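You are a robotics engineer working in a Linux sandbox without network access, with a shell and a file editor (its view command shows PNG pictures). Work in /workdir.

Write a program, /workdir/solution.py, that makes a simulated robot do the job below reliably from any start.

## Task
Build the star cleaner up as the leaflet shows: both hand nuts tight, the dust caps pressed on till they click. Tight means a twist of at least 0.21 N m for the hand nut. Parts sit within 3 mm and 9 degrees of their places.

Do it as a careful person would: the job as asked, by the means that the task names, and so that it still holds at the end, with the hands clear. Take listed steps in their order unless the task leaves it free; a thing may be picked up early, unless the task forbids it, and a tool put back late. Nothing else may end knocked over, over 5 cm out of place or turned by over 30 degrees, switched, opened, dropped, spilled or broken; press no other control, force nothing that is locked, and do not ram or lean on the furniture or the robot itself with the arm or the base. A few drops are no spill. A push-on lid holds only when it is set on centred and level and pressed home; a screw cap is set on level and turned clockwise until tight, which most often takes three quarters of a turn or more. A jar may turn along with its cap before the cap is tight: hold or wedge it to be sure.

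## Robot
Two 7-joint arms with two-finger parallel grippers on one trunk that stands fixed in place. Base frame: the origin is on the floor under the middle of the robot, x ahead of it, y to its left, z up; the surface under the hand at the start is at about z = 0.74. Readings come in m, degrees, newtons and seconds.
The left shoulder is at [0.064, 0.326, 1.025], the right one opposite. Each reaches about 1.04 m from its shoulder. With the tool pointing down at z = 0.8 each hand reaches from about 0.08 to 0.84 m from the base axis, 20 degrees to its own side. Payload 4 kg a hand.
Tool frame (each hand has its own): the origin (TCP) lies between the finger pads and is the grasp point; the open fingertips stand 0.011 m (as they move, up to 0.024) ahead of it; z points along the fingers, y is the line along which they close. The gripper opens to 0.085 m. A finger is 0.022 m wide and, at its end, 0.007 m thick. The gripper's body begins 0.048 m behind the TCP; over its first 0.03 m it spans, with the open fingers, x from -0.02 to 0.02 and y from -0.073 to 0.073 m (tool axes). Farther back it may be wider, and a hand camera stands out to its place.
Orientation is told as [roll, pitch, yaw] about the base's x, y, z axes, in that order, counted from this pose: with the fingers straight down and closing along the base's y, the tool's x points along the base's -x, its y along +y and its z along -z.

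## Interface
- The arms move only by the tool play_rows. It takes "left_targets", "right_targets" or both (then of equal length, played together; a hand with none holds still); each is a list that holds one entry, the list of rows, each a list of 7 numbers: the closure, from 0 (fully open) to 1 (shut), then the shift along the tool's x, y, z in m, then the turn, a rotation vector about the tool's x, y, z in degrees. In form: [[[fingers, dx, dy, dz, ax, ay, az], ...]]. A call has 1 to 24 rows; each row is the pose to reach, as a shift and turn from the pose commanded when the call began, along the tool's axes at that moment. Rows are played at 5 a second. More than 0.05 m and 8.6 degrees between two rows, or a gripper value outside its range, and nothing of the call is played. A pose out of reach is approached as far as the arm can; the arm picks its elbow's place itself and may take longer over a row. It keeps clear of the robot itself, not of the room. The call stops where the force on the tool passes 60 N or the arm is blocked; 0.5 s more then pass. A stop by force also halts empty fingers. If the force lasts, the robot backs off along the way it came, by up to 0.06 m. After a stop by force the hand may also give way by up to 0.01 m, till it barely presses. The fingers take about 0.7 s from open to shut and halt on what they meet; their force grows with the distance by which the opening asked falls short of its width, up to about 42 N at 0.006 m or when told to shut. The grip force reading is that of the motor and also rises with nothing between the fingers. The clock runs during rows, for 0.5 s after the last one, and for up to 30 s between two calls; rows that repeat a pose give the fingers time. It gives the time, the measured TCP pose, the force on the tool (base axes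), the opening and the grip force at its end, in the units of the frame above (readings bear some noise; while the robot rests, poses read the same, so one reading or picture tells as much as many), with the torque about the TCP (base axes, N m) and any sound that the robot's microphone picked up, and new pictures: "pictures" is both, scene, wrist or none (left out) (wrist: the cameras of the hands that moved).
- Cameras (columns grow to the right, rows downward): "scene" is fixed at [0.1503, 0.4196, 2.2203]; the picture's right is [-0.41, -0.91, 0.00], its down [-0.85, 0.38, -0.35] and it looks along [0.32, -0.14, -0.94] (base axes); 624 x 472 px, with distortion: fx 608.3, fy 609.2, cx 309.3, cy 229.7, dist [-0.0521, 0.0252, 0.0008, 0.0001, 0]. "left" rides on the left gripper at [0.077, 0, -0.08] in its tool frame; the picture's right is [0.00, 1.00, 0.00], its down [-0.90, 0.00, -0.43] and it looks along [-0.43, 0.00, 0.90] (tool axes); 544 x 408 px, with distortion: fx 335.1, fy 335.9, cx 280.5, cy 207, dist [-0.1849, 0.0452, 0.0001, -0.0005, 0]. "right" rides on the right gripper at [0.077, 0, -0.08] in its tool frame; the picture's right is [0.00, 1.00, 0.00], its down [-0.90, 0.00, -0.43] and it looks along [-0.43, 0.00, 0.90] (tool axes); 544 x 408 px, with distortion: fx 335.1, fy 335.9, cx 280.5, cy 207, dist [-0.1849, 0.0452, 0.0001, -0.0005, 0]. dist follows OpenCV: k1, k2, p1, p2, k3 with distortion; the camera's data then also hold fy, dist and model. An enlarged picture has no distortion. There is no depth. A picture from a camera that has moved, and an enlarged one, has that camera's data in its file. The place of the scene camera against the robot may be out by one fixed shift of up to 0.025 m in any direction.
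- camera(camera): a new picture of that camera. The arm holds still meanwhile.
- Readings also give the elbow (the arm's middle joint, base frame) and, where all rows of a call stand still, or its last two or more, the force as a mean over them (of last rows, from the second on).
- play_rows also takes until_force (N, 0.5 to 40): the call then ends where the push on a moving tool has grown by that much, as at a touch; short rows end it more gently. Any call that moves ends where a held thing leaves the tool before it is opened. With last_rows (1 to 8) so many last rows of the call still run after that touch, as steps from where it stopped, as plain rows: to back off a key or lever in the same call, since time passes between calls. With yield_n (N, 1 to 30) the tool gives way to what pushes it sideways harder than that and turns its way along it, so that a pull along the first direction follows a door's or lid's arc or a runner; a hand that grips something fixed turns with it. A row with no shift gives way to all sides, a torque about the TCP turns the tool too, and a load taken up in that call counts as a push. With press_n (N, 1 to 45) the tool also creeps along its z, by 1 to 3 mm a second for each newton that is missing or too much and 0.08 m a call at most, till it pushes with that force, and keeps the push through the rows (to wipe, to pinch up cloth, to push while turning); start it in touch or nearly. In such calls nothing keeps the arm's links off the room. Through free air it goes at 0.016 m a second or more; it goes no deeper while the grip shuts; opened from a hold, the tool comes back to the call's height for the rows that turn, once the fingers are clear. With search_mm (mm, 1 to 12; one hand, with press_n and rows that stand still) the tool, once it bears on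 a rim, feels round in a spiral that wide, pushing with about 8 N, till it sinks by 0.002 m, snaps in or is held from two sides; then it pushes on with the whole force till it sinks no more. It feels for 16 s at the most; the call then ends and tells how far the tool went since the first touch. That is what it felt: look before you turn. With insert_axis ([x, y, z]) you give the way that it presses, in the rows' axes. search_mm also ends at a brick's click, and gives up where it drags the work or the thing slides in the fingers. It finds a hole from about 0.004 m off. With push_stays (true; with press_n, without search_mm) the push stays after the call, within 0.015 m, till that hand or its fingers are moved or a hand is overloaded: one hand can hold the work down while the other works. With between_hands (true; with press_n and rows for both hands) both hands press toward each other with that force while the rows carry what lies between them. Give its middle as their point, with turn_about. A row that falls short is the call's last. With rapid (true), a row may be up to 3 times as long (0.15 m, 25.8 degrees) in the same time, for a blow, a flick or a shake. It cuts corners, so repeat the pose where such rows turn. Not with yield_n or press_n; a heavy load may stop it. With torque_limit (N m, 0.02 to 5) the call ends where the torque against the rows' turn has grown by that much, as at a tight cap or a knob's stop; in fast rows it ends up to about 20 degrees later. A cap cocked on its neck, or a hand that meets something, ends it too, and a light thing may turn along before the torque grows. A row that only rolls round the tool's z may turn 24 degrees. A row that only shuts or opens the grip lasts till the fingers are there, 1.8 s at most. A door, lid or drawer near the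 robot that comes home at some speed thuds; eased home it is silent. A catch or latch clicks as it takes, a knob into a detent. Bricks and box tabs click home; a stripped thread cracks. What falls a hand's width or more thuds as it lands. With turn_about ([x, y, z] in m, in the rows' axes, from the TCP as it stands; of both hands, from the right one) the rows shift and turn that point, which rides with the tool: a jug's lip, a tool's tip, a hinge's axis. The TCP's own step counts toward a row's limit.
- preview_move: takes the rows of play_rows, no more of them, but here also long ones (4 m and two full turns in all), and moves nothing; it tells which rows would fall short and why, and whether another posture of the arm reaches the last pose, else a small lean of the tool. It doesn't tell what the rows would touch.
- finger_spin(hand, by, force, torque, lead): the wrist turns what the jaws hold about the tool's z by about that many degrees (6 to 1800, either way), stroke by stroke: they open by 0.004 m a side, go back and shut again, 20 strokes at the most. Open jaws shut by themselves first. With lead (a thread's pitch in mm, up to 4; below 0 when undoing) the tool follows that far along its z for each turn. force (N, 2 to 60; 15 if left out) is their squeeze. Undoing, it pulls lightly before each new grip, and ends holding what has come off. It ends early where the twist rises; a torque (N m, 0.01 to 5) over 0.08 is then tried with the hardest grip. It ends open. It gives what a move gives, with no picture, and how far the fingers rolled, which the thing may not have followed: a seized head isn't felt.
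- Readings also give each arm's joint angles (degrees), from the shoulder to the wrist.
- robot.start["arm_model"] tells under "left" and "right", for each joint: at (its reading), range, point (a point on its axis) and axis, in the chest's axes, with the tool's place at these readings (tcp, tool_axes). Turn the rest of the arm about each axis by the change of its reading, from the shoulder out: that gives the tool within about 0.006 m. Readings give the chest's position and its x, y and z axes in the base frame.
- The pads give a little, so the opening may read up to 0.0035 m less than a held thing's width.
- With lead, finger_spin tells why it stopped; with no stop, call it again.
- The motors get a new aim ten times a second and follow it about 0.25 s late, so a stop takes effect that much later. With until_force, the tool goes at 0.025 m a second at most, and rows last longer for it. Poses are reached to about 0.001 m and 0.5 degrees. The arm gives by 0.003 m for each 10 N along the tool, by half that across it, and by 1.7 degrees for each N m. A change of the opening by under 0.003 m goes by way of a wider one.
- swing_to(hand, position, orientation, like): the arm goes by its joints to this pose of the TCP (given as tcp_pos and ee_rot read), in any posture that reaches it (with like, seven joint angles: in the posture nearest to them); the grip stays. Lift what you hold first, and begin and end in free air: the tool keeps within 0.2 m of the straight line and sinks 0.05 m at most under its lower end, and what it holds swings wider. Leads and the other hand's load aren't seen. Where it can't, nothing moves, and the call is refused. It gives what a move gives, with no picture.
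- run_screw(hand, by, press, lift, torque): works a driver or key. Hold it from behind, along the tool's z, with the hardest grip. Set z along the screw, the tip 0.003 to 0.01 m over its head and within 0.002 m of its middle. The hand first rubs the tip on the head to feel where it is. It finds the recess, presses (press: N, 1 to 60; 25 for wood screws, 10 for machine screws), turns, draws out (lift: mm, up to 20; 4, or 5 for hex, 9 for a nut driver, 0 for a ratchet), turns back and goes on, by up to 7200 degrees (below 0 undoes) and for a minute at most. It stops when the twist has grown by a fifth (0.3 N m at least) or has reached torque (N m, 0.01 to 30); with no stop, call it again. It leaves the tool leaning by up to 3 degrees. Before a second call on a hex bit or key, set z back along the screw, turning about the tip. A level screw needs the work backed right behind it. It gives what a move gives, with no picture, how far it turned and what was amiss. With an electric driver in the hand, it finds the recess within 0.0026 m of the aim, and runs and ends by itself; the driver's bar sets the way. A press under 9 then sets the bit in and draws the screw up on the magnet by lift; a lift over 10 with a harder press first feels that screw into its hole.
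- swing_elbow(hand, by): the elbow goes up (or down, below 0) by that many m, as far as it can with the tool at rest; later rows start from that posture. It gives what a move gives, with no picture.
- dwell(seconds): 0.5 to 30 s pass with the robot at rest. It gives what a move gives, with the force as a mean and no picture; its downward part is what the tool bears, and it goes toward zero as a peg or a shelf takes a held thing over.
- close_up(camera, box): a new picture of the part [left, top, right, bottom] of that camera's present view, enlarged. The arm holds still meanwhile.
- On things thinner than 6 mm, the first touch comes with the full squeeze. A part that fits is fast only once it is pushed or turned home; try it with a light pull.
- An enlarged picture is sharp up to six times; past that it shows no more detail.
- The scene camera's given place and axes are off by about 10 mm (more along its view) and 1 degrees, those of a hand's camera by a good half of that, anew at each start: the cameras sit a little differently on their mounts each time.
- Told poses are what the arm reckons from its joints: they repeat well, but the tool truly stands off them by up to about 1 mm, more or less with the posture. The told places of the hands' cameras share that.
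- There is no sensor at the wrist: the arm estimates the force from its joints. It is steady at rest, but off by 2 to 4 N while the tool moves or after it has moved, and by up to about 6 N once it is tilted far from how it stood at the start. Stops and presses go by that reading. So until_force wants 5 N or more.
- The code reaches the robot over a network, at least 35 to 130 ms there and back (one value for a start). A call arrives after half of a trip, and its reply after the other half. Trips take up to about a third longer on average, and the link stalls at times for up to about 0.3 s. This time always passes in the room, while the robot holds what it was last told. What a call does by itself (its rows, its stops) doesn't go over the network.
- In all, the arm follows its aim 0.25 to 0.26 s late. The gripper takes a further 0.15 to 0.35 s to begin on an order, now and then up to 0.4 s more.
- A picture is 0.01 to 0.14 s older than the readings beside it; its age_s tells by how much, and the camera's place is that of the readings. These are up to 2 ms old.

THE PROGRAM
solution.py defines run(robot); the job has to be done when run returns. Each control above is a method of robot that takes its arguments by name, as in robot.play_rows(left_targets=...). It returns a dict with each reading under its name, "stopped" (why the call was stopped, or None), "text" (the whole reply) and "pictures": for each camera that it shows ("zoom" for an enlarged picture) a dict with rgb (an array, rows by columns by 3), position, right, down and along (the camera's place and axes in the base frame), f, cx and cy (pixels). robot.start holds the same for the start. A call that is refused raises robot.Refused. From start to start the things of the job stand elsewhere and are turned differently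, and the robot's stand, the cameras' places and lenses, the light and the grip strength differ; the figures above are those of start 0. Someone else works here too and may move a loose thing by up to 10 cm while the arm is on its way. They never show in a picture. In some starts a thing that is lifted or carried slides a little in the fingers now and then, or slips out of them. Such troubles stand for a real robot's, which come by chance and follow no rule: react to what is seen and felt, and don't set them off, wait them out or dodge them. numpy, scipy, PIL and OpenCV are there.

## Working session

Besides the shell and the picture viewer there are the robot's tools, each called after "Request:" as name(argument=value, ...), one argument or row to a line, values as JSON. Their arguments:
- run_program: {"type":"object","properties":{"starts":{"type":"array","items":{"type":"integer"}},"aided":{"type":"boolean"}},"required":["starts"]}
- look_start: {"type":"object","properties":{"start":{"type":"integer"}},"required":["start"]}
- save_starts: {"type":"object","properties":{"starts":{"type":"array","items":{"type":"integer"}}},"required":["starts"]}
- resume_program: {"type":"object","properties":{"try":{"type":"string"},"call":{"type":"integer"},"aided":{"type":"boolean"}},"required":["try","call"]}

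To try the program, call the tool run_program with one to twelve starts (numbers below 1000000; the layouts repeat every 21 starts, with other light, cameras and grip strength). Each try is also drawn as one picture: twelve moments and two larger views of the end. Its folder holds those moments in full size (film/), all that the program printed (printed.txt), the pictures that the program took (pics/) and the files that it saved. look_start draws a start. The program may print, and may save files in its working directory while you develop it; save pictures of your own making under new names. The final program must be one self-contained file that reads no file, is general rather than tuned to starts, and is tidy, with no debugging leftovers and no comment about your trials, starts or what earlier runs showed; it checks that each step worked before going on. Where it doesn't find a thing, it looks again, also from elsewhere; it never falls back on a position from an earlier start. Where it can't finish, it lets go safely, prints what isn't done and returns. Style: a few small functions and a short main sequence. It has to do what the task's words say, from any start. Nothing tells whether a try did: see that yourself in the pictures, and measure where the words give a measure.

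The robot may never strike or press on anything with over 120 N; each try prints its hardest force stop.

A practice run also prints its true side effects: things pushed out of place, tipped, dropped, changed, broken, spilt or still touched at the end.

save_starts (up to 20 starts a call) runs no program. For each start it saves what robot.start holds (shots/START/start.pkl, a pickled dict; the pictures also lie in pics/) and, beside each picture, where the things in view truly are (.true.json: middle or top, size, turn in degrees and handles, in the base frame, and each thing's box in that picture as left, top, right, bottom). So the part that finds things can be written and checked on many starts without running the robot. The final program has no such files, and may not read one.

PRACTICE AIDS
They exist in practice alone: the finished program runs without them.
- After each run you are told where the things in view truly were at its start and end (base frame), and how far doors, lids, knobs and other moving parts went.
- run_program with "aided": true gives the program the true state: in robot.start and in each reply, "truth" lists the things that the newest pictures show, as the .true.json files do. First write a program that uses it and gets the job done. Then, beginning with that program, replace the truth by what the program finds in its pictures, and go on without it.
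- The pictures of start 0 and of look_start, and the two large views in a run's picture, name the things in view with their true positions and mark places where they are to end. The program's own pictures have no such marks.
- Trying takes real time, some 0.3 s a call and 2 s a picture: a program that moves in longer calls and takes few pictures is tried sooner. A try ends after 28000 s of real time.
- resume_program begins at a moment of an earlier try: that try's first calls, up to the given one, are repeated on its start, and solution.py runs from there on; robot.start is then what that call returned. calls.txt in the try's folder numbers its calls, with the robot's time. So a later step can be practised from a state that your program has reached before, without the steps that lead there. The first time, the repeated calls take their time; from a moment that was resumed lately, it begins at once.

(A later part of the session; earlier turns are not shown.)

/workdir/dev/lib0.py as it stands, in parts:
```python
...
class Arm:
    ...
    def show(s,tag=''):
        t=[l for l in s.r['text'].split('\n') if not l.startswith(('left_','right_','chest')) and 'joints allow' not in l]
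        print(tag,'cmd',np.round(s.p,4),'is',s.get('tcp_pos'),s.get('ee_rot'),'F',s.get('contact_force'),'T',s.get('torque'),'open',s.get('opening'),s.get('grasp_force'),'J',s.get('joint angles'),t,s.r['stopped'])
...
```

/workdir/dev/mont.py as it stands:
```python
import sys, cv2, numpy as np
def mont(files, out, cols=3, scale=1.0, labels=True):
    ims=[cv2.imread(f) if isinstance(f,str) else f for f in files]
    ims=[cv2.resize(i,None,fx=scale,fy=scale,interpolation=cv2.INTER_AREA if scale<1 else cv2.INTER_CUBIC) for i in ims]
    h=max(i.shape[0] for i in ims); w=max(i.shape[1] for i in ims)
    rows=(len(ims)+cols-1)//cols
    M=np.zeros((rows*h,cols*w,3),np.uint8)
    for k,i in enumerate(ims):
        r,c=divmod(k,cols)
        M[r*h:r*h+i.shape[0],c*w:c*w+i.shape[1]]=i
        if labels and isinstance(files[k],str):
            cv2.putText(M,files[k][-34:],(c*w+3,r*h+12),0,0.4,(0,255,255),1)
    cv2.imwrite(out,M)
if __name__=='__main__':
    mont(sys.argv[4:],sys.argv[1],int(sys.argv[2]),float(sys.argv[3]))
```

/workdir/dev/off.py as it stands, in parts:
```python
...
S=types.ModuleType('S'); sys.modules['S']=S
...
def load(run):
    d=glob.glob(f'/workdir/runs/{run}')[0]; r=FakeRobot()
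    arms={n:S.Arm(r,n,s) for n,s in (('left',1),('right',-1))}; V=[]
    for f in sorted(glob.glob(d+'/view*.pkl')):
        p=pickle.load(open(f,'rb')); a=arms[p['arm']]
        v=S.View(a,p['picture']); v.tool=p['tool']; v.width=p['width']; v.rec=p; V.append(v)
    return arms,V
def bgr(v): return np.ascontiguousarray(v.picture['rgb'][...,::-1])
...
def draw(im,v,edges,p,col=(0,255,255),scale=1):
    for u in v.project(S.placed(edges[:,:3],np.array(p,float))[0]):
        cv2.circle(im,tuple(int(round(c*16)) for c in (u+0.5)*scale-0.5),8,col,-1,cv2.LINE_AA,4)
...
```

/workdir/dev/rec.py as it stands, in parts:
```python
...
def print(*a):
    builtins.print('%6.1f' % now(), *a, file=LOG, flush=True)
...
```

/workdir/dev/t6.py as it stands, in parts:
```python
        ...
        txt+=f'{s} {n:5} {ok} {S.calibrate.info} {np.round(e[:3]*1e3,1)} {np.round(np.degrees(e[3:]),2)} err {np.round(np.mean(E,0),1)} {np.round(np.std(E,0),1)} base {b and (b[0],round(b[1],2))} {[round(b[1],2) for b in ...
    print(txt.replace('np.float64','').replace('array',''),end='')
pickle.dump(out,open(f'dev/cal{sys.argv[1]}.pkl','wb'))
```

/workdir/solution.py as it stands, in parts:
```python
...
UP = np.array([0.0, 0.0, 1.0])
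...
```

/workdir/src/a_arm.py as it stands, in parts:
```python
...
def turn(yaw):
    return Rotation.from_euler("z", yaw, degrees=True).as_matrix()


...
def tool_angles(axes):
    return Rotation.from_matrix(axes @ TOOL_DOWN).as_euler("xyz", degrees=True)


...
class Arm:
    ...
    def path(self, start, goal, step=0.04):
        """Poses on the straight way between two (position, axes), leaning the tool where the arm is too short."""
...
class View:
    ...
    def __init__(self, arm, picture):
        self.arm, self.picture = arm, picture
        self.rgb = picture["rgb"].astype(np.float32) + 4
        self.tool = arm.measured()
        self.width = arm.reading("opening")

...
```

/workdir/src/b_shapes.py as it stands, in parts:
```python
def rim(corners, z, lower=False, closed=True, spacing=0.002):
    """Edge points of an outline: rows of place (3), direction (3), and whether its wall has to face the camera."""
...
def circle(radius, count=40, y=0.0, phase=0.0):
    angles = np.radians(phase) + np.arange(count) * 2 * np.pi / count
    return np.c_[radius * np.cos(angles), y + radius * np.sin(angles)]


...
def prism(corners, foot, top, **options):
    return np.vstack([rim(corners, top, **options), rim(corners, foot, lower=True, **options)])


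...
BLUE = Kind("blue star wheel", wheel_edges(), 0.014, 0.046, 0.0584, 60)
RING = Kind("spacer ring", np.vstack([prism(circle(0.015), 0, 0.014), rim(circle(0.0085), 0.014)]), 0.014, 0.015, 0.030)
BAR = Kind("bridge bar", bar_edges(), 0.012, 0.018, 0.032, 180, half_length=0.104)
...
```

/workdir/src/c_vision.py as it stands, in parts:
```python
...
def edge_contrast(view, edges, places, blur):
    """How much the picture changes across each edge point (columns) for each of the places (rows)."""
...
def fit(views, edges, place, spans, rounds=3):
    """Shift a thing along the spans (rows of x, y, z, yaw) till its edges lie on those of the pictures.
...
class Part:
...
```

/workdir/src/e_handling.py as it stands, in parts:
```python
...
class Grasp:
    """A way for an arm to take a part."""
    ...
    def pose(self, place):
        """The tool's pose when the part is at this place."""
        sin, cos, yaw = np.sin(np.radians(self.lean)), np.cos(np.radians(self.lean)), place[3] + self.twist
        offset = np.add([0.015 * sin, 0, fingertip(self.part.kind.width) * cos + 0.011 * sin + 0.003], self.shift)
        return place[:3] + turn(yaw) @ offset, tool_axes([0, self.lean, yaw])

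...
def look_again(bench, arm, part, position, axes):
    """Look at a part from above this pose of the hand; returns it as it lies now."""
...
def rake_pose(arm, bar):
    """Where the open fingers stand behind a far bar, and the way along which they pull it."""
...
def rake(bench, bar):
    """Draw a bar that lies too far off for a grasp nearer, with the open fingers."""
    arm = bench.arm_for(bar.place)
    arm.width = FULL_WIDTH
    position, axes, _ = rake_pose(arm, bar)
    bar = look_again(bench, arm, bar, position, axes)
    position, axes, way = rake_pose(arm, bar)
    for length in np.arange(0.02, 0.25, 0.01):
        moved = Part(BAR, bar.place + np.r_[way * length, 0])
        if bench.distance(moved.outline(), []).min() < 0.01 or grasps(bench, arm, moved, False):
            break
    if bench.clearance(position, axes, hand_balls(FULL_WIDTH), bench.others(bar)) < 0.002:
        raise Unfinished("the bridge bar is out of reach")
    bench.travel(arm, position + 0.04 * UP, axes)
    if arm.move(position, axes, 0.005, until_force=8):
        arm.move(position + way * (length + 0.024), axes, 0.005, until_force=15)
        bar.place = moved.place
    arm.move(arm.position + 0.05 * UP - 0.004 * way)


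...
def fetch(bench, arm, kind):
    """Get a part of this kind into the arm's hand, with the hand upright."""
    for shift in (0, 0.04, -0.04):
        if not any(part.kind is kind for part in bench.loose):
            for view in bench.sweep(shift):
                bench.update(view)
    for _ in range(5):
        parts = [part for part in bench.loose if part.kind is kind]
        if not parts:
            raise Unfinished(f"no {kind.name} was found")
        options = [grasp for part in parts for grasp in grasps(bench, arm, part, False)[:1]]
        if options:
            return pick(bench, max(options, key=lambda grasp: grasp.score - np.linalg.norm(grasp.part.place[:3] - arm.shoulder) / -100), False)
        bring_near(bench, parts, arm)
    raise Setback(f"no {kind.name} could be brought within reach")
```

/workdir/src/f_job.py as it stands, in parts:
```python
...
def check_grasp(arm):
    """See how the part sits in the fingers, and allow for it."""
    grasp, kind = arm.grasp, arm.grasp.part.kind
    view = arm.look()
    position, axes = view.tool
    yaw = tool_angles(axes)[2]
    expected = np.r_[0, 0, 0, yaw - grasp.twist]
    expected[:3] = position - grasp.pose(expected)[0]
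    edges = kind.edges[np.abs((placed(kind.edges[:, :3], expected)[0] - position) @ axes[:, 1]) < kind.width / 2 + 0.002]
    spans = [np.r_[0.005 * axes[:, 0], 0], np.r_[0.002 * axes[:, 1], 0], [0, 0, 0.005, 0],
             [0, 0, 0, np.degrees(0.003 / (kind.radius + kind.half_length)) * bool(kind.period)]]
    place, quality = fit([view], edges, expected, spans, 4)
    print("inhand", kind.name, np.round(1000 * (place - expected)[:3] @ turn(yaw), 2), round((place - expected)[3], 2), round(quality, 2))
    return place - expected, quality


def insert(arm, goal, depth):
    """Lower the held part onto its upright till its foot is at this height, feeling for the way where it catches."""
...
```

View /workdir/runs/015_start1/film.png

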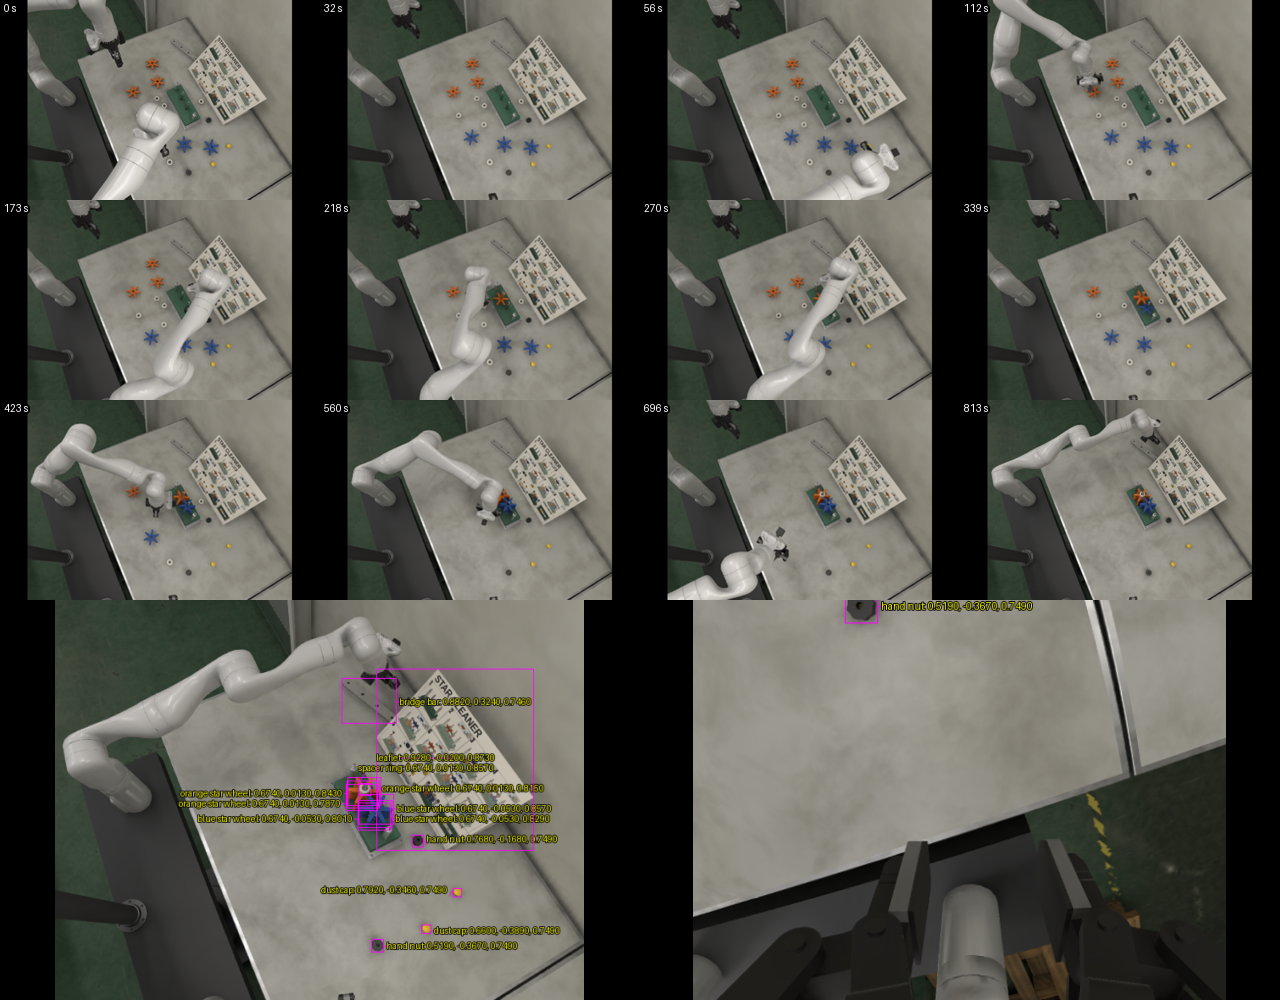

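```bash
cd /workdir; cat >> dev/off.py <<'E'
def views(run):
    """recorded views, each with the camera error that held at the end of the set-up"""
    arms,V=load(run)
    for v in V:
        v.arm.camera_error=v.rec['error']
        if v.rec.get('base') is not None: v.arm.base=v.rec['base']
    return arms,V
def label(im,t): cv2.putText(im,str(t),(5,20),0,0.6,(0,255,255),2); return im
E
cat > dev/show.py <<'E'
import sys; sys.path.insert(0,'dev')
from off import *
# show.py run cols scale n1 n2 ...
d=glob.glob(f'/workdir/runs/{sys.argv[1]}')[0]
mont([label(np.ascontiguousarray(pickle.load(open(d+'/view%03d.pkl'%int(n),'rb'))['picture']['rgb'][...,::-1]),n) for n in sys.argv[4:]],'dev/m1.png',int(sys.argv[2]),float(sys.argv[3]))
E
grep "  view" runs/015_start1/log.txt | sed -n '1,40p;66,72p' | cut -c1-150
```

```text
  19.4   view 0 set_up left [0.646 0.131 1.043] [ -0.  25. 161.] [3.9, 28.2, -24.5, 77.9, 17.4, 52.0, -12.5]
  27.4   view 1 overlook right [ 0.628 -0.032  1.045] [  -0.   25. -152.] [11.7, 31.9, -27.9, 72.3, 19.9, 54.8, -13.2]
  34.5   view 2 overlook left [0.344 0.339 1.044] [   0.   25. -178.] [-20.6, -20.7, -11.1, 127.5, -9.6, 48.4, 12.4]
  37.3   view 3 overlook left [0.35  0.12  1.044] [ -0.  25. 144.] [-4.1, -9.8, -32.7, 119.4, -11.0, 44.6, 12.3]
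  40.8   view 4 overlook left [0.666 0.112 1.045] [  0.  25. 160.] [5.0, 32.0, -25.9, 71.7, 18.5, 54.9, -11.9]
  43.6   view 5 overlook left [0.663 0.339 1.045] [   0.   25. -179.] [-15.0, 25.4, -21.5, 81.3, 13.4, 50.1, -9.6]
  50.2   view 6 overlook right [ 0.349 -0.158  1.045] [   0.   25. -149.] [-5.2, -13.5, -26.8, 122.3, -13.6, 45.4, 15.9]
  53.0   view 7 overlook right [ 0.345 -0.375  1.046] [  0.  25. 171.] [-23.5, -19.8, -8.6, 126.9, -7.2, 48.2, 9.6]
  56.5   view 8 overlook right [ 0.665 -0.377  1.045] [  0.  25. 175.] [-14.1, 25.1, -14.9, 80.7, 9.8, 50.1, -7.3]
  59.3   view 9 overlook right [ 0.664 -0.15   1.044] [   0.   25. -163.] [3.6, 29.4, -21.6, 75.2, 15.2, 52.9, -10.3]
  70.1   view 10 look_down right [ 0.411 -0.282  0.95 ] [-0.  0. 98.] [12.6, 12.7, 6.0, 111.4, -1.5, 55.8, -88.1]
  72.3   view 11 look_down right [ 0.46  -0.276  0.84 ] [-0.  0. 98.] [10.4, 29.0, 3.8, 111.8, -2.8, 39.2, -87.1]
  76.0   view 12 look_down right [ 0.454 -0.226  0.88 ] [   0.    0. -172.] [-2.0, 27.4, -23.1, 107.5, 14.1, 47.9, -20.6]
  78.0   view 13 look_down right [ 0.468 -0.326  0.88 ] [   0.   -0. -172.] [-15.4, 27.3, -22.0, 107.5, 13.4, 47.8, -5.9]
  81.9   view 14 look_down right [ 0.461 -0.275  0.84 ] [  0.   0. -82.] [-22.7, 37.4, -44.6, 110.4, 35.7, 47.0, 56.1]
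  84.1   view 15 look_down right [ 0.41  -0.282  0.95 ] [  0.   0. -82.] [-35.5, 21.7, -56.5, 109.9, 21.0, 59.4, 67.4]
 110.2   view 16 look_down left [0.396 0.22  0.95 ] [-0. -0. 72.] [-16.2, 17.6, -43.2, 110.2, 14.5, 57.5, 74.6]
 112.5   view 17 look_down left [0.444 0.205 0.84 ] [ 0. -0. 72.] [-5.7, 34.0, -33.8, 110.6, 27.0, 43.5, 64.0]
 116.1   view 18 look_down left [0.46  0.252 0.881] [  0.   0. 162.] [3.4, 25.6, -10.0, 108.0, 5.8, 46.7, 1.5]
 118.2   view 19 look_down left [0.429 0.158 0.88 ] [  0.   0. 162.] [15.7, 25.9, -12.4, 108.0, 7.4, 46.7, -13.9]
 122.0   view 20 look_down left [0.444 0.205 0.84 ] [   0.    0. -108.] [27.9, 29.3, 14.0, 111.9, -10.6, 40.0, -79.4]
 124.2   view 21 look_down left [0.397 0.22  0.95 ] [   0.    0. -108.] [31.9, 12.8, 17.0, 111.6, -4.4, 56.2, -84.8]
 154.7   view 22 look_down left [0.673 0.082 0.947] [-0. -0. 90.] [17.3, 56.6, -17.3, 35.4, 14.5, 89.3, 62.7]
 156.6   view 23 look_down left [0.673 0.014 0.947] [-0. -0. 90.] [25.1, 64.8, -16.0, 16.7, 14.7, 99.0, 60.2]
 158.8   view 24 look_down left [0.673 0.142 0.947] [ 0.  0. 90.] [11.0, 52.6, -17.6, 43.8, 13.8, 85.2, 66.9]
 170.0   view 25 look_down right [ 0.673 -0.051  0.946] [ -0.   0. -90.] [15.9, 63.1, -44.5, 27.8, 38.9, 96.0, 55.0]
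 171.8   view 26 look_down right [ 0.673 -0.119  0.947] [ -0.   0. -90.] [5.9, 58.9, -47.5, 40.4, 39.1, 91.1, 55.6]
 173.3   view 27 look_down right [ 0.673 -0.112  0.947] [ -0.   0. -90.] [6.9, 59.3, -47.3, 39.2, 39.1, 91.6, 55.4]
 183.9   view 28 look_again left [0.634 0.33  0.843] [   0.   -0. -173.] [1.0, 46.5, 2.1, 74.5, -1.8, 59.2, -5.5]
 195.5   view 29 check_grasp left [0.672 0.011 0.92 ] [ 0. -0. 90.] [24.8, 64.4, -16.1, 22.8, 14.6, 93.7, 59.2]
 206.3   view 30 look_down left [0.673 0.011 0.948] [-0.  0. 90.] [25.6, 65.3, -15.4, 15.3, 14.3, 99.7, 60.4]
 219.1   view 31 look_again right [0.552 0.09  0.846] [  -0.    0. -135.] [26.8, 61.2, -38.2, 52.2, 33.9, 75.4, -12.1]
 229.4   view 32 check_grasp right [ 0.674 -0.051  0.926] [  0.   0. -90.] [14.7, 63.7, -45.4, 31.4, 39.7, 92.9, 53.4]
 243.3   view 33 look_down right [ 0.672 -0.051  0.947] [  0.  -0. -90.] [15.8, 62.9, -44.9, 28.3, 39.4, 95.8, 54.8]
 248.0   view 34 look_again right [ 0.699 -0.306  0.842] [ -0.  -0. 169.] [-9.8, 59.1, -31.0, 54.6, 27.4, 72.4, -27.4]
 260.4   view 35 check_grasp right [ 0.674 -0.051  0.921] [  0.   0. -90.] [14.3, 63.6, -45.1, 32.8, 39.3, 91.6, 52.8]
 271.1   view 36 look_down right [ 0.673 -0.051  0.947] [  0.  -0. -90.] [15.9, 63.2, -45.1, 27.7, 39.5, 96.3, 54.7]
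 283.6   view 37 look_again left [ 0.517 -0.073  0.848] [  0.   0. 135.] [35.0, 51.4, -13.4, 64.8, 11.3, 64.8, -3.3]
 294.3   view 38 check_grasp left [0.673 0.012 0.925] [ 0.  0. 90.] [23.9, 64.7, -20.5, 21.8, 18.4, 94.7, 58.6]
 305.4   view 39 look_down left [0.673 0.011 0.947] [ 0.  0. 90.] [25.2, 65.7, -19.5, 15.1, 17.8, 99.9, 59.8]
 567.2   view 65 check_grasp left [0.673 0.01  0.925] [ 0. -0. 90.] [23.8, 65.8, -24.7, 19.9, 22.5, 96.1, 58.2]
 575.7   view 66 look_down left [0.672 0.011 0.947] [-0.  0. 90.] [24.6, 65.5, -23.8, 16.0, 21.9, 99.5, 59.1]
 580.9   view 67 look_again left [0.92  0.333 0.837] [   0.   28. -161.] [2.7, 76.7, -5.8, 15.6, 17.6, 62.0, -26.3]
 587.8   view 68 overlook left [0.344 0.34  1.046] [   0.   25. -178.] [-18.8, -20.7, -9.9, 127.4, -8.4, 48.3, 10.9]
 590.7   view 69 overlook left [0.351 0.123 1.045] [  0.  25. 144.] [-1.7, -10.1, -29.9, 119.9, -11.4, 44.2, 13.0]
 594.1   view 70 overlook left [0.666 0.115 1.045] [  0.  25. 160.] [5.9, 31.5, -23.9, 72.0, 17.3, 54.5, -11.3]
 596.9   view 71 overlook left [0.663 0.342 1.046] [   0.   25. -179.] [-12.7, 25.0, -17.7, 81.3, 11.2, 50.0, -8.2]
```

```bash
cd /workdir; grep "  view" runs/015_start1/log.txt | sed -n '47,50p' | cut -c1-120; python3 dev/show.py 015_start1 3 0.85 67 22 29 32 33 36 46 47 66
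```

```text
 371.1   view 46 look_again right [ 0.57  -0.225  0.843] [  -0.   -0. -175.] [-9.3, 46.5, -36.8, 86.2, 30.7, 57.9, -31.1
 382.8   view 47 check_grasp right [ 0.673 -0.051  0.92 ] [  0.   0. -90.] [13.5, 64.2, -49.6, 33.3, 43.4, 92.3, 51.9]
 394.3   view 48 look_down right [ 0.673 -0.052  0.947] [  0.   0. -90.] [15.0, 63.6, -49.3, 28.5, 43.2, 96.4, 53.7]
 407.4   view 49 look_again left [0.571 0.025 0.846] [ 0.  0. 30.] [13.9, 54.5, -37.0, 67.7, 31.9, 67.6, 99.1]
```

View /workdir/dev/m1.png

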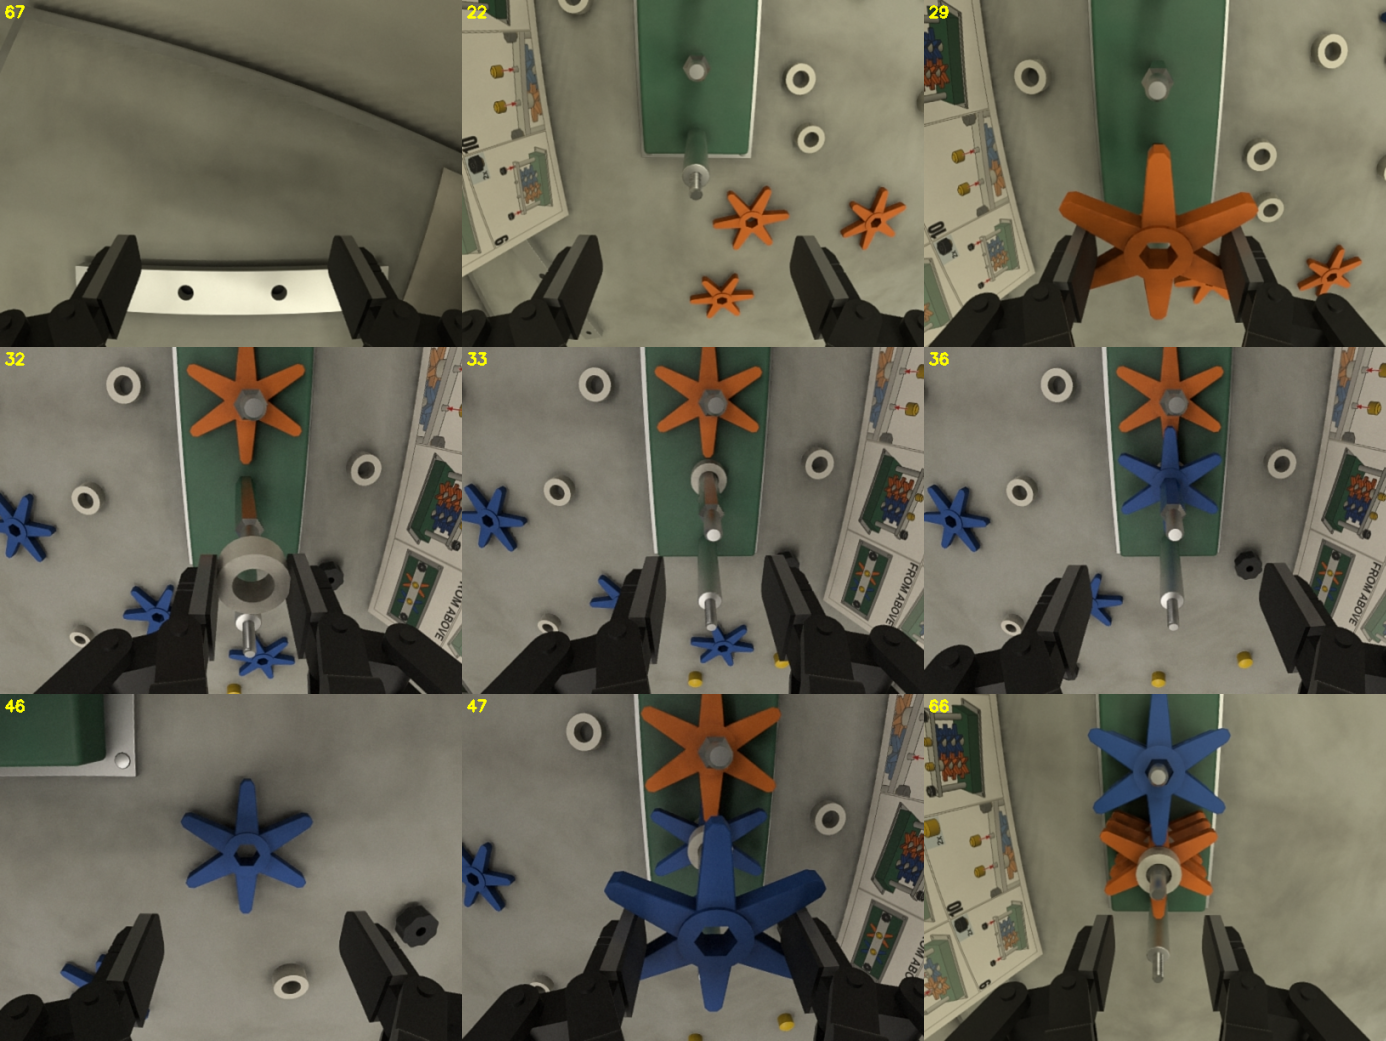

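```bash
cd /workdir; cat > dev/t11.py <<'E'
import sys; sys.path.insert(0,'dev')
from off import *
arms,V=views('015_start1')
def expected(v):
    name,twist,lean,shift=v.rec['grasp']; kind=[k for k in (S.ORANGE,S.BLUE,S.RING,S.BAR,S.NUT,S.CAP) if k.name==name][0]
    g=S.Grasp(v.arm,S.Part(kind,np.zeros(4)),twist,lean); yaw=S.tool_angles(v.tool[1])[2]
    e=np.r_[0,0,0,yaw-twist]; e[:3]=v.tool[0]-g.pose(e)[0]; return kind,e,yaw
ims=[]
for n,v in enumerate(V):
    if v.rec['grasp'] and 'ring' in v.rec['grasp'][0]:
        kind,e,yaw=expected(v); e[2]-=0.001; out=[]
        for name,mk,r0 in (('top',lambda r:S.rim(S.circle(r),0.014),0.015),('foot',lambda r:S.rim(S.circle(r),0,True),0.015),('in',lambda r:S.rim(S.circle(r),0.014),0.0085)):
            p,q=S.fit([v],kind.edges,e,np.diag([0.003,0.003,0,0]),4)
            R=np.arange(-1,1.01,0.1)/1000+r0
            sc=[np.sqrt(S.edge_contrast(v,mk(r),p[None],0.0002)).mean() for r in R]
            out.append((name,round(R[np.argmax(sc)]*1000,1),round(max(sc),2)))
        print(n,v.arm.name,np.round(1000*(p-e)[:3]@S.turn(yaw),2),round(q,2),str(out).replace('np.float64','').replace('np.float32',''))
        im=cv2.resize(bgr(v),None,fx=5,fy=5,interpolation=cv2.INTER_CUBIC); draw(im,v,kind.edges,p,(0,0,255),5); ims.append(im[1050:1650,1150:1750])
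mont(ims,'dev/m1.png',3,0.7)
E
python3 dev/t11.py
```

```text
32 right [-0.53 -0.92  0.  ] 0.88 [('top', (15.2), (0.3)), ('foot', (15.3), (0.39)), ('in', (8.5), (0.52))]
38 left [-0.42  0.44  0.  ] 0.78 [('top', (15.3), (0.22)), ('foot', (15.2), (0.45)), ('in', (8.5), (0.41))]
44 right [-0.22 -1.    0.  ] 0.93 [('top', (15.1), (0.31)), ('foot', (15.4), (0.42)), ('in', (8.5), (0.51))]
52 left [-0.17  0.61  0.  ] 0.81 [('top', (15.0), (0.25)), ('foot', (15.2), (0.49)), ('in', (8.5), (0.42))]
58 right [-0.81 -0.97  0.  ] 0.92 [('top', (15.2), (0.32)), ('foot', (15.3), (0.46)), ('in', (8.6), (0.55))]
65 left [0.97 0.56 0.  ] 0.79 [('top', (15.1), (0.25)), ('foot', (15.3), (0.51)), ('in', (8.6), (0.43))]
```

View /workdir/dev/m1.png

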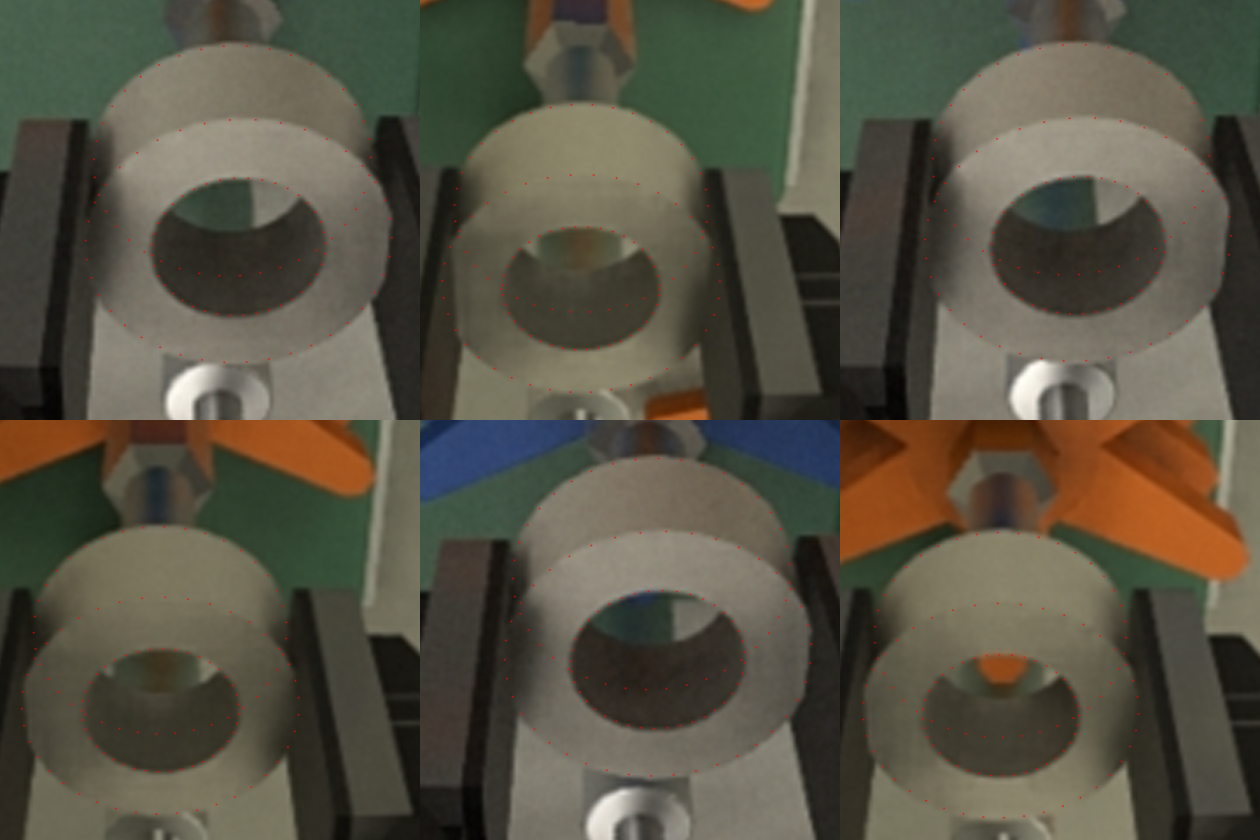

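```bash
cd /workdir; python3 - <<'E'
def sub(p,a,b):
    s=open(p).read(); assert a in s,(p,a); open(p,'w').write(s.replace(a,b))
sub('src/b_shapes.py','prism(circle(0.015), 0, 0.014)','prism(circle(0.0152), 0, 0.014)')
sub('src/e_handling.py','''    position, axes, _ = rake_pose(arm, bar)
    bar = look_again(bench, arm, bar, position, axes)
''','''    position, axes, way = rake_pose(arm, bar)
    bar = look_again(bench, arm, bar, position + 0.09 * way + 0.04 * UP, axes)
''')
sub('src/e_handling.py','grasp.score - np.linalg.norm(grasp.part.place[:3] - arm.shoulder) / -100','grasp.score + grasp.part.place[1] * arm.side / 50')
sub('src/f_job.py','''    return place - expected, quality
''','''    if quality > 0.6:
        grasp.shift -= (place - expected)[:3] @ turn(yaw)
        grasp.twist -= (place - expected)[3]
''')
E
cat > dev/mk.sh <<'E'
#!/bin/bash
cd /workdir; cat src/*.py dev/rec.py > solution.py; python3 -m pyflakes solution.py 2>/dev/null | head; python3 -c "import ast;ast.parse(open('solution.py').read())"; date
E
chmod +x dev/mk.sh; dev/mk.sh
```

```text
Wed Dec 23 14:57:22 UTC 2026
```

Request:
run_program(
  starts=[0,1,5,9],
)

```text
start 0: the program ran to its end; ended at 196 s after 75 calls; force stops 0; side effects: none; picture: runs/016_start0/film.png
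truly, at the start (base frame, m): orange star wheel middle [0.463, 0.073, 0.747], turned 159.0 degrees; spacer ring middle [0.635, -0.112, 0.747], turned 141.0 degrees; blue star wheel middle [0.704, -0.299, 0.747], turned 157.0 degrees; spacer ring middle [0.496, 0.249, 0.747], turned 98.0 degrees; orange star wheel middle [0.628, 0.305, 0.747], turned 17.0 degrees; spacer ring middle [0.412, 0.192, 0.747], turned 22.0 degrees; blue star wheel middle [0.741, -0.084, 0.747], turned 23.0 degrees; spacer ring middle [0.575, 0.024, 0.747], turned -41.0 degrees; orange star wheel middle [0.566, 0.496, 0.747], turned 8.0 degrees; spacer ring middle [0.738, -0.189, 0.747], turned -17.0 degrees; blue star wheel middle [0.57, -0.341, 0.747], turned -158.0 degrees; spacer ring middle [0.527, -0.031, 0.747], turned 83.0 degrees; bridge bar middle [0.797, 0.485, 0.746], turned -89.0 degrees; hand nut middle [0.748, 0.024, 0.749], turned -96.0 degrees; dust cap middle [0.676, -0.192, 0.749], turned -104.0 degrees; hand nut middle [0.593, -0.216, 0.749], turned 67.0 degrees
truly, at the end (base frame, m): orange star wheel middle [0.463, 0.073, 0.747], turned 159.0 degrees; spacer ring middle [0.635, -0.112, 0.747], turned 141.0 degrees; blue star wheel middle [0.704, -0.299, 0.747], turned 157.0 degrees; spacer ring middle [0.496, 0.249, 0.747], turned 98.0 degrees; orange star wheel middle [0.628, 0.305, 0.747], turned 17.0 degrees; spacer ring middle [0.412, 0.192, 0.747], turned 22.0 degrees; blue star wheel middle [0.52, -0.14, 0.747], turned 82.0 degrees; spacer ring middle [0.575, 0.024, 0.747], turned -41.0 degrees; orange star wheel middle [0.566, 0.496, 0.747], turned 8.0 degrees; spacer ring middle [0.738, -0.189, 0.747], turned -17.0 degrees; blue star wheel middle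 [0.57, -0.341, 0.747], turned -158.0 degrees; spacer ring middle [0.527, -0.031, 0.747], turned 83.0 degrees; bridge bar middle [0.797, 0.485, 0.746], turned -89.0 degrees; hand nut middle [0.748, 0.024, 0.749], turned -96.0 degrees; dust cap middle [0.676, -0.192, 0.749], turned -104.0 degrees; hand nut middle [0.593, -0.216, 0.749], turned 67.0 degrees
 File "solution.py", line 909, in make_room
    bring_near(bench, shut_in, user, finished)
    ~~~~~~~~~~^^^^^^^^^^^^^^^^^^^^^^^^^^^^^^^^
  File "solution.py", line 773, in bring_near
    raise Unfinished(f"no {parts[0].kind.name} is within reach")
<run_path>.Unfinished: no hand nut is within reach

start 1: the program ran to its end; ended at 1379 s after 473 calls; force stops 0; side effects: none; picture: runs/016_start1/film.png
truly, at the start (base frame, m): orange star wheel middle [0.442, 0.197, 0.747], turned -92.0 degrees; spacer ring middle [0.553, 0.089, 0.747], turned -42.0 degrees; blue star wheel middle [0.421, -0.107, 0.747], turned -66.0 degrees; spacer ring middle [0.787, -0.047, 0.747], turned -108.0 degrees; orange star wheel middle [0.608, 0.192, 0.747], turned -51.0 degrees; spacer ring middle [0.518, -0.075, 0.747], turned -161.0 degrees; blue star wheel middle [0.571, -0.226, 0.747], turned -56.0 degrees; spacer ring middle [0.573, 0.028, 0.747], turned 55.0 degrees; orange star wheel middle [0.636, 0.327, 0.747], turned 67.0 degrees; spacer ring middle [0.409, 0.04, 0.747], turned -34.0 degrees; blue star wheel middle [0.7, -0.307, 0.747], turned -11.0 degrees; spacer ring middle [0.453, -0.274, 0.747], turned 53.0 degrees; bridge bar middle [0.882, 0.324, 0.746], turned 109.0 degrees; hand nut middle [0.768, -0.168, 0.749], turned -58.0 degrees; dust cap middle [0.792, -0.346, 0.749], turned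 20.0 degrees; hand nut middle [0.519, -0.367, 0.749], turned -99.0 degrees
truly, at the end (base frame, m): orange star wheel middle [0.674, 0.013, 0.815], turned -150.0 degrees; blue star wheel middle [0.674, -0.053, 0.857], turned -30.0 degrees; orange star wheel middle [0.674, 0.013, 0.843], turned -150.0 degrees; blue star wheel middle [0.674, -0.053, 0.829], turned 30.0 degrees; orange star wheel middle [0.674, 0.013, 0.787], turned -30.0 degrees; blue star wheel middle [0.674, -0.052, 0.801], turned 90.0 degrees; bridge bar middle [0.675, -0.02, 0.872], turned -90.0 degrees; hand nut middle [0.674, 0.08, 0.887], turned -102.0 degrees; dust cap middle [0.792, -0.346, 0.749], turned 20.0 degrees; hand nut middle [0.674, -0.12, 0.887], turned -56.0 degrees; dust cap middle [0.5, -0.219, 0.749], turned -10.0 degrees
Traceback (most recent call last):
  File "solution.py", line 986, in run
    try: _run(robot)
         ~~~~^^^^^^^
  File "solution.py", line 935, in run
    raise Unfinished("too many setbacks")
<run_path>.Unfinished: too many setbacks

start 5: the program ran to its end; ended at 1094 s after 348 calls; force stops 0; side effects: star cap is still touched; picture: runs/016_start5/film.png
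truly, at the start (base frame, m): orange star wheel middle [0.511, 0.49, 0.747], turned 89.0 degrees; spacer ring middle [0.505, 0.252, 0.747], turned -102.0 degrees; blue star wheel middle [0.41, 0.048, 0.747], turned -158.0 degrees; spacer ring middle [0.438, 0.377, 0.747], turned 51.0 degrees; orange star wheel middle [0.68, 0.462, 0.747], turned -73.0 degrees; spacer ring middle [0.597, -0.066, 0.747], turned -121.0 degrees; blue star wheel middle [0.544, 0.138, 0.747], turned -74.0 degrees; spacer ring middle [0.564, 0.251, 0.747], turned -22.0 degrees; orange star wheel middle [0.58, 0.699, 0.747], turned 55.0 degrees; spacer ring middle [0.765, 0.309, 0.747], turned 142.0 degrees; blue star wheel middle [0.637, -0.187, 0.747], turned -21.0 degrees; spacer ring middle [0.544, 0.405, 0.747], turned -60.0 degrees; bridge bar middle [0.788, 0.627, 0.746], turned -3.0 degrees; hand nut middle [0.687, 0.008, 0.749], turned -124.0 degrees; dust cap middle [0.761, -0.116, 0.749], turned -50.0 degrees; hand nut middle [0.76, 0.147, 0.749], turned -171.0 degrees
truly, at the end (base frame, m): orange star wheel middle [0.674, 0.313, 0.815], turned -30.0 degrees; blue star wheel middle [0.674, 0.247, 0.829], turned 150.0 degrees; orange star wheel middle [0.674, 0.313, 0.843], turned 90.0 degrees; blue star wheel middle [0.674, 0.247, 0.801], turned -149.0 degrees; orange star wheel middle [0.674, 0.313, 0.787], turned -90.0 degrees; blue star wheel middle [0.674, 0.247, 0.857], turned -90.0 degrees; bridge bar middle [0.675, 0.28, 0.872], turned -90.0 degrees; hand nut middle [0.674, 0.18, 0.887], turned 123.0 degrees; dust cap middle [0.761, -0.116, 0.749], turned -50.0 degrees; hand nut middle [0.674, 0.38, 0.887], turned 76.0 degrees; dust cap middle [0.567, 0.305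, 0.825], turned -29.0 degrees; leaflet middle [0.923, 0.238, 0.873], turned -91.0 degrees; keeper bar middle [0.539, -0.585, 0.745], turned -90.0 degrees
in put_down
    bench.travel(arm, position + 0.035 * UP, axes)
    ~~~~~~~~~~~~^^^^^^^^^^^^^^^^^^^^^^^^^^^^^^^^^^
  File "solution.py", line 524, in travel
    raise Setback(f"the {arm.name} arm did not get through: {arm.reply['stopped']}")
<run_path>.Setback: the left arm did not get through: None

start 9: the program ran to its end; ended at 1216 s after 398 calls; force stops 0; side effects: star cap is still touched; picture: runs/016_start9/film.png
truly, at the start (base frame, m): orange star wheel middle [0.532, 0.169, 0.747], turned -90.0 degrees; spacer ring middle [0.772, 0.003, 0.747], turned 143.0 degrees; blue star wheel middle [0.554, -0.186, 0.747], turned -23.0 degrees; spacer ring middle [0.557, 0.019, 0.747], turned -140.0 degrees; orange star wheel middle [0.709, 0.123, 0.747], turned -33.0 degrees; spacer ring middle [0.559, -0.098, 0.747], turned 180.0 degrees; blue star wheel middle [0.714, -0.267, 0.747], turned 90.0 degrees; spacer ring middle [0.342, 0.119, 0.747], turned -45.0 degrees; orange star wheel middle [0.465, 0.288, 0.747], turned -110.0 degrees; spacer ring middle [0.429, -0.097, 0.747], turned -49.0 degrees; blue star wheel middle [0.503, -0.507, 0.747], turned -1.0 degrees; spacer ring middle [0.49, -0.034, 0.747], turned -82.0 degrees; bridge bar middle [0.9, 0.286, 0.746], turned -104.0 degrees; hand nut middle [0.69, -0.377, 0.749], turned 34.0 degrees; dust cap middle [0.751, -0.124, 0.749], turned 28.0 degrees; hand nut middle [0.627, -0.458, 0.749], turned 174.0 degrees
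truly, at the end (base frame, m): orange star wheel middle [0.674, -0.036, 0.787], turned -30.0 degrees; blue star wheel middle [0.674, -0.102, 0.857], turned 90.0 degrees; orange star wheel middle [0.674, -0.037, 0.843], turned 29.0 degrees; spacer ring middle [0.674, -0.037, 0.801], turned -134.0 degrees; blue star wheel middle [0.674, -0.102, 0.829], turned 150.0 degrees; orange star wheel middle [0.674, -0.037, 0.815], turned -90.0 degrees; spacer ring middle [0.674, -0.102, 0.787], turned 16.0 degrees; blue star wheel middle [0.674, -0.102, 0.801], turned 90.0 degrees; bridge bar middle [0.674, -0.07, 0.872], turned -90.0 degrees; hand nut middle [0.674, -0.17, 0.887], turned 76.0 degrees; dust cap middle [0.558, -0.027, 0.784], turned 148.0 degrees; hand nut middle [0.674, 0.03, 0.887], turned 120.0 degrees; dust cap middle [0.824, -0.363, 0.749], turned -108.0 degrees; leaflet middle [0.912, -0.103, 0.873], turned -91.0 degrees
n put_down
    bench.travel(arm, position + 0.035 * UP, axes)
    ~~~~~~~~~~~~^^^^^^^^^^^^^^^^^^^^^^^^^^^^^^^^^^
  File "solution.py", line 524, in travel
    raise Setback(f"the {arm.name} arm did not get through: {arm.reply['stopped']}")
<run_path>.Setback: the right arm did not get through: None
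```

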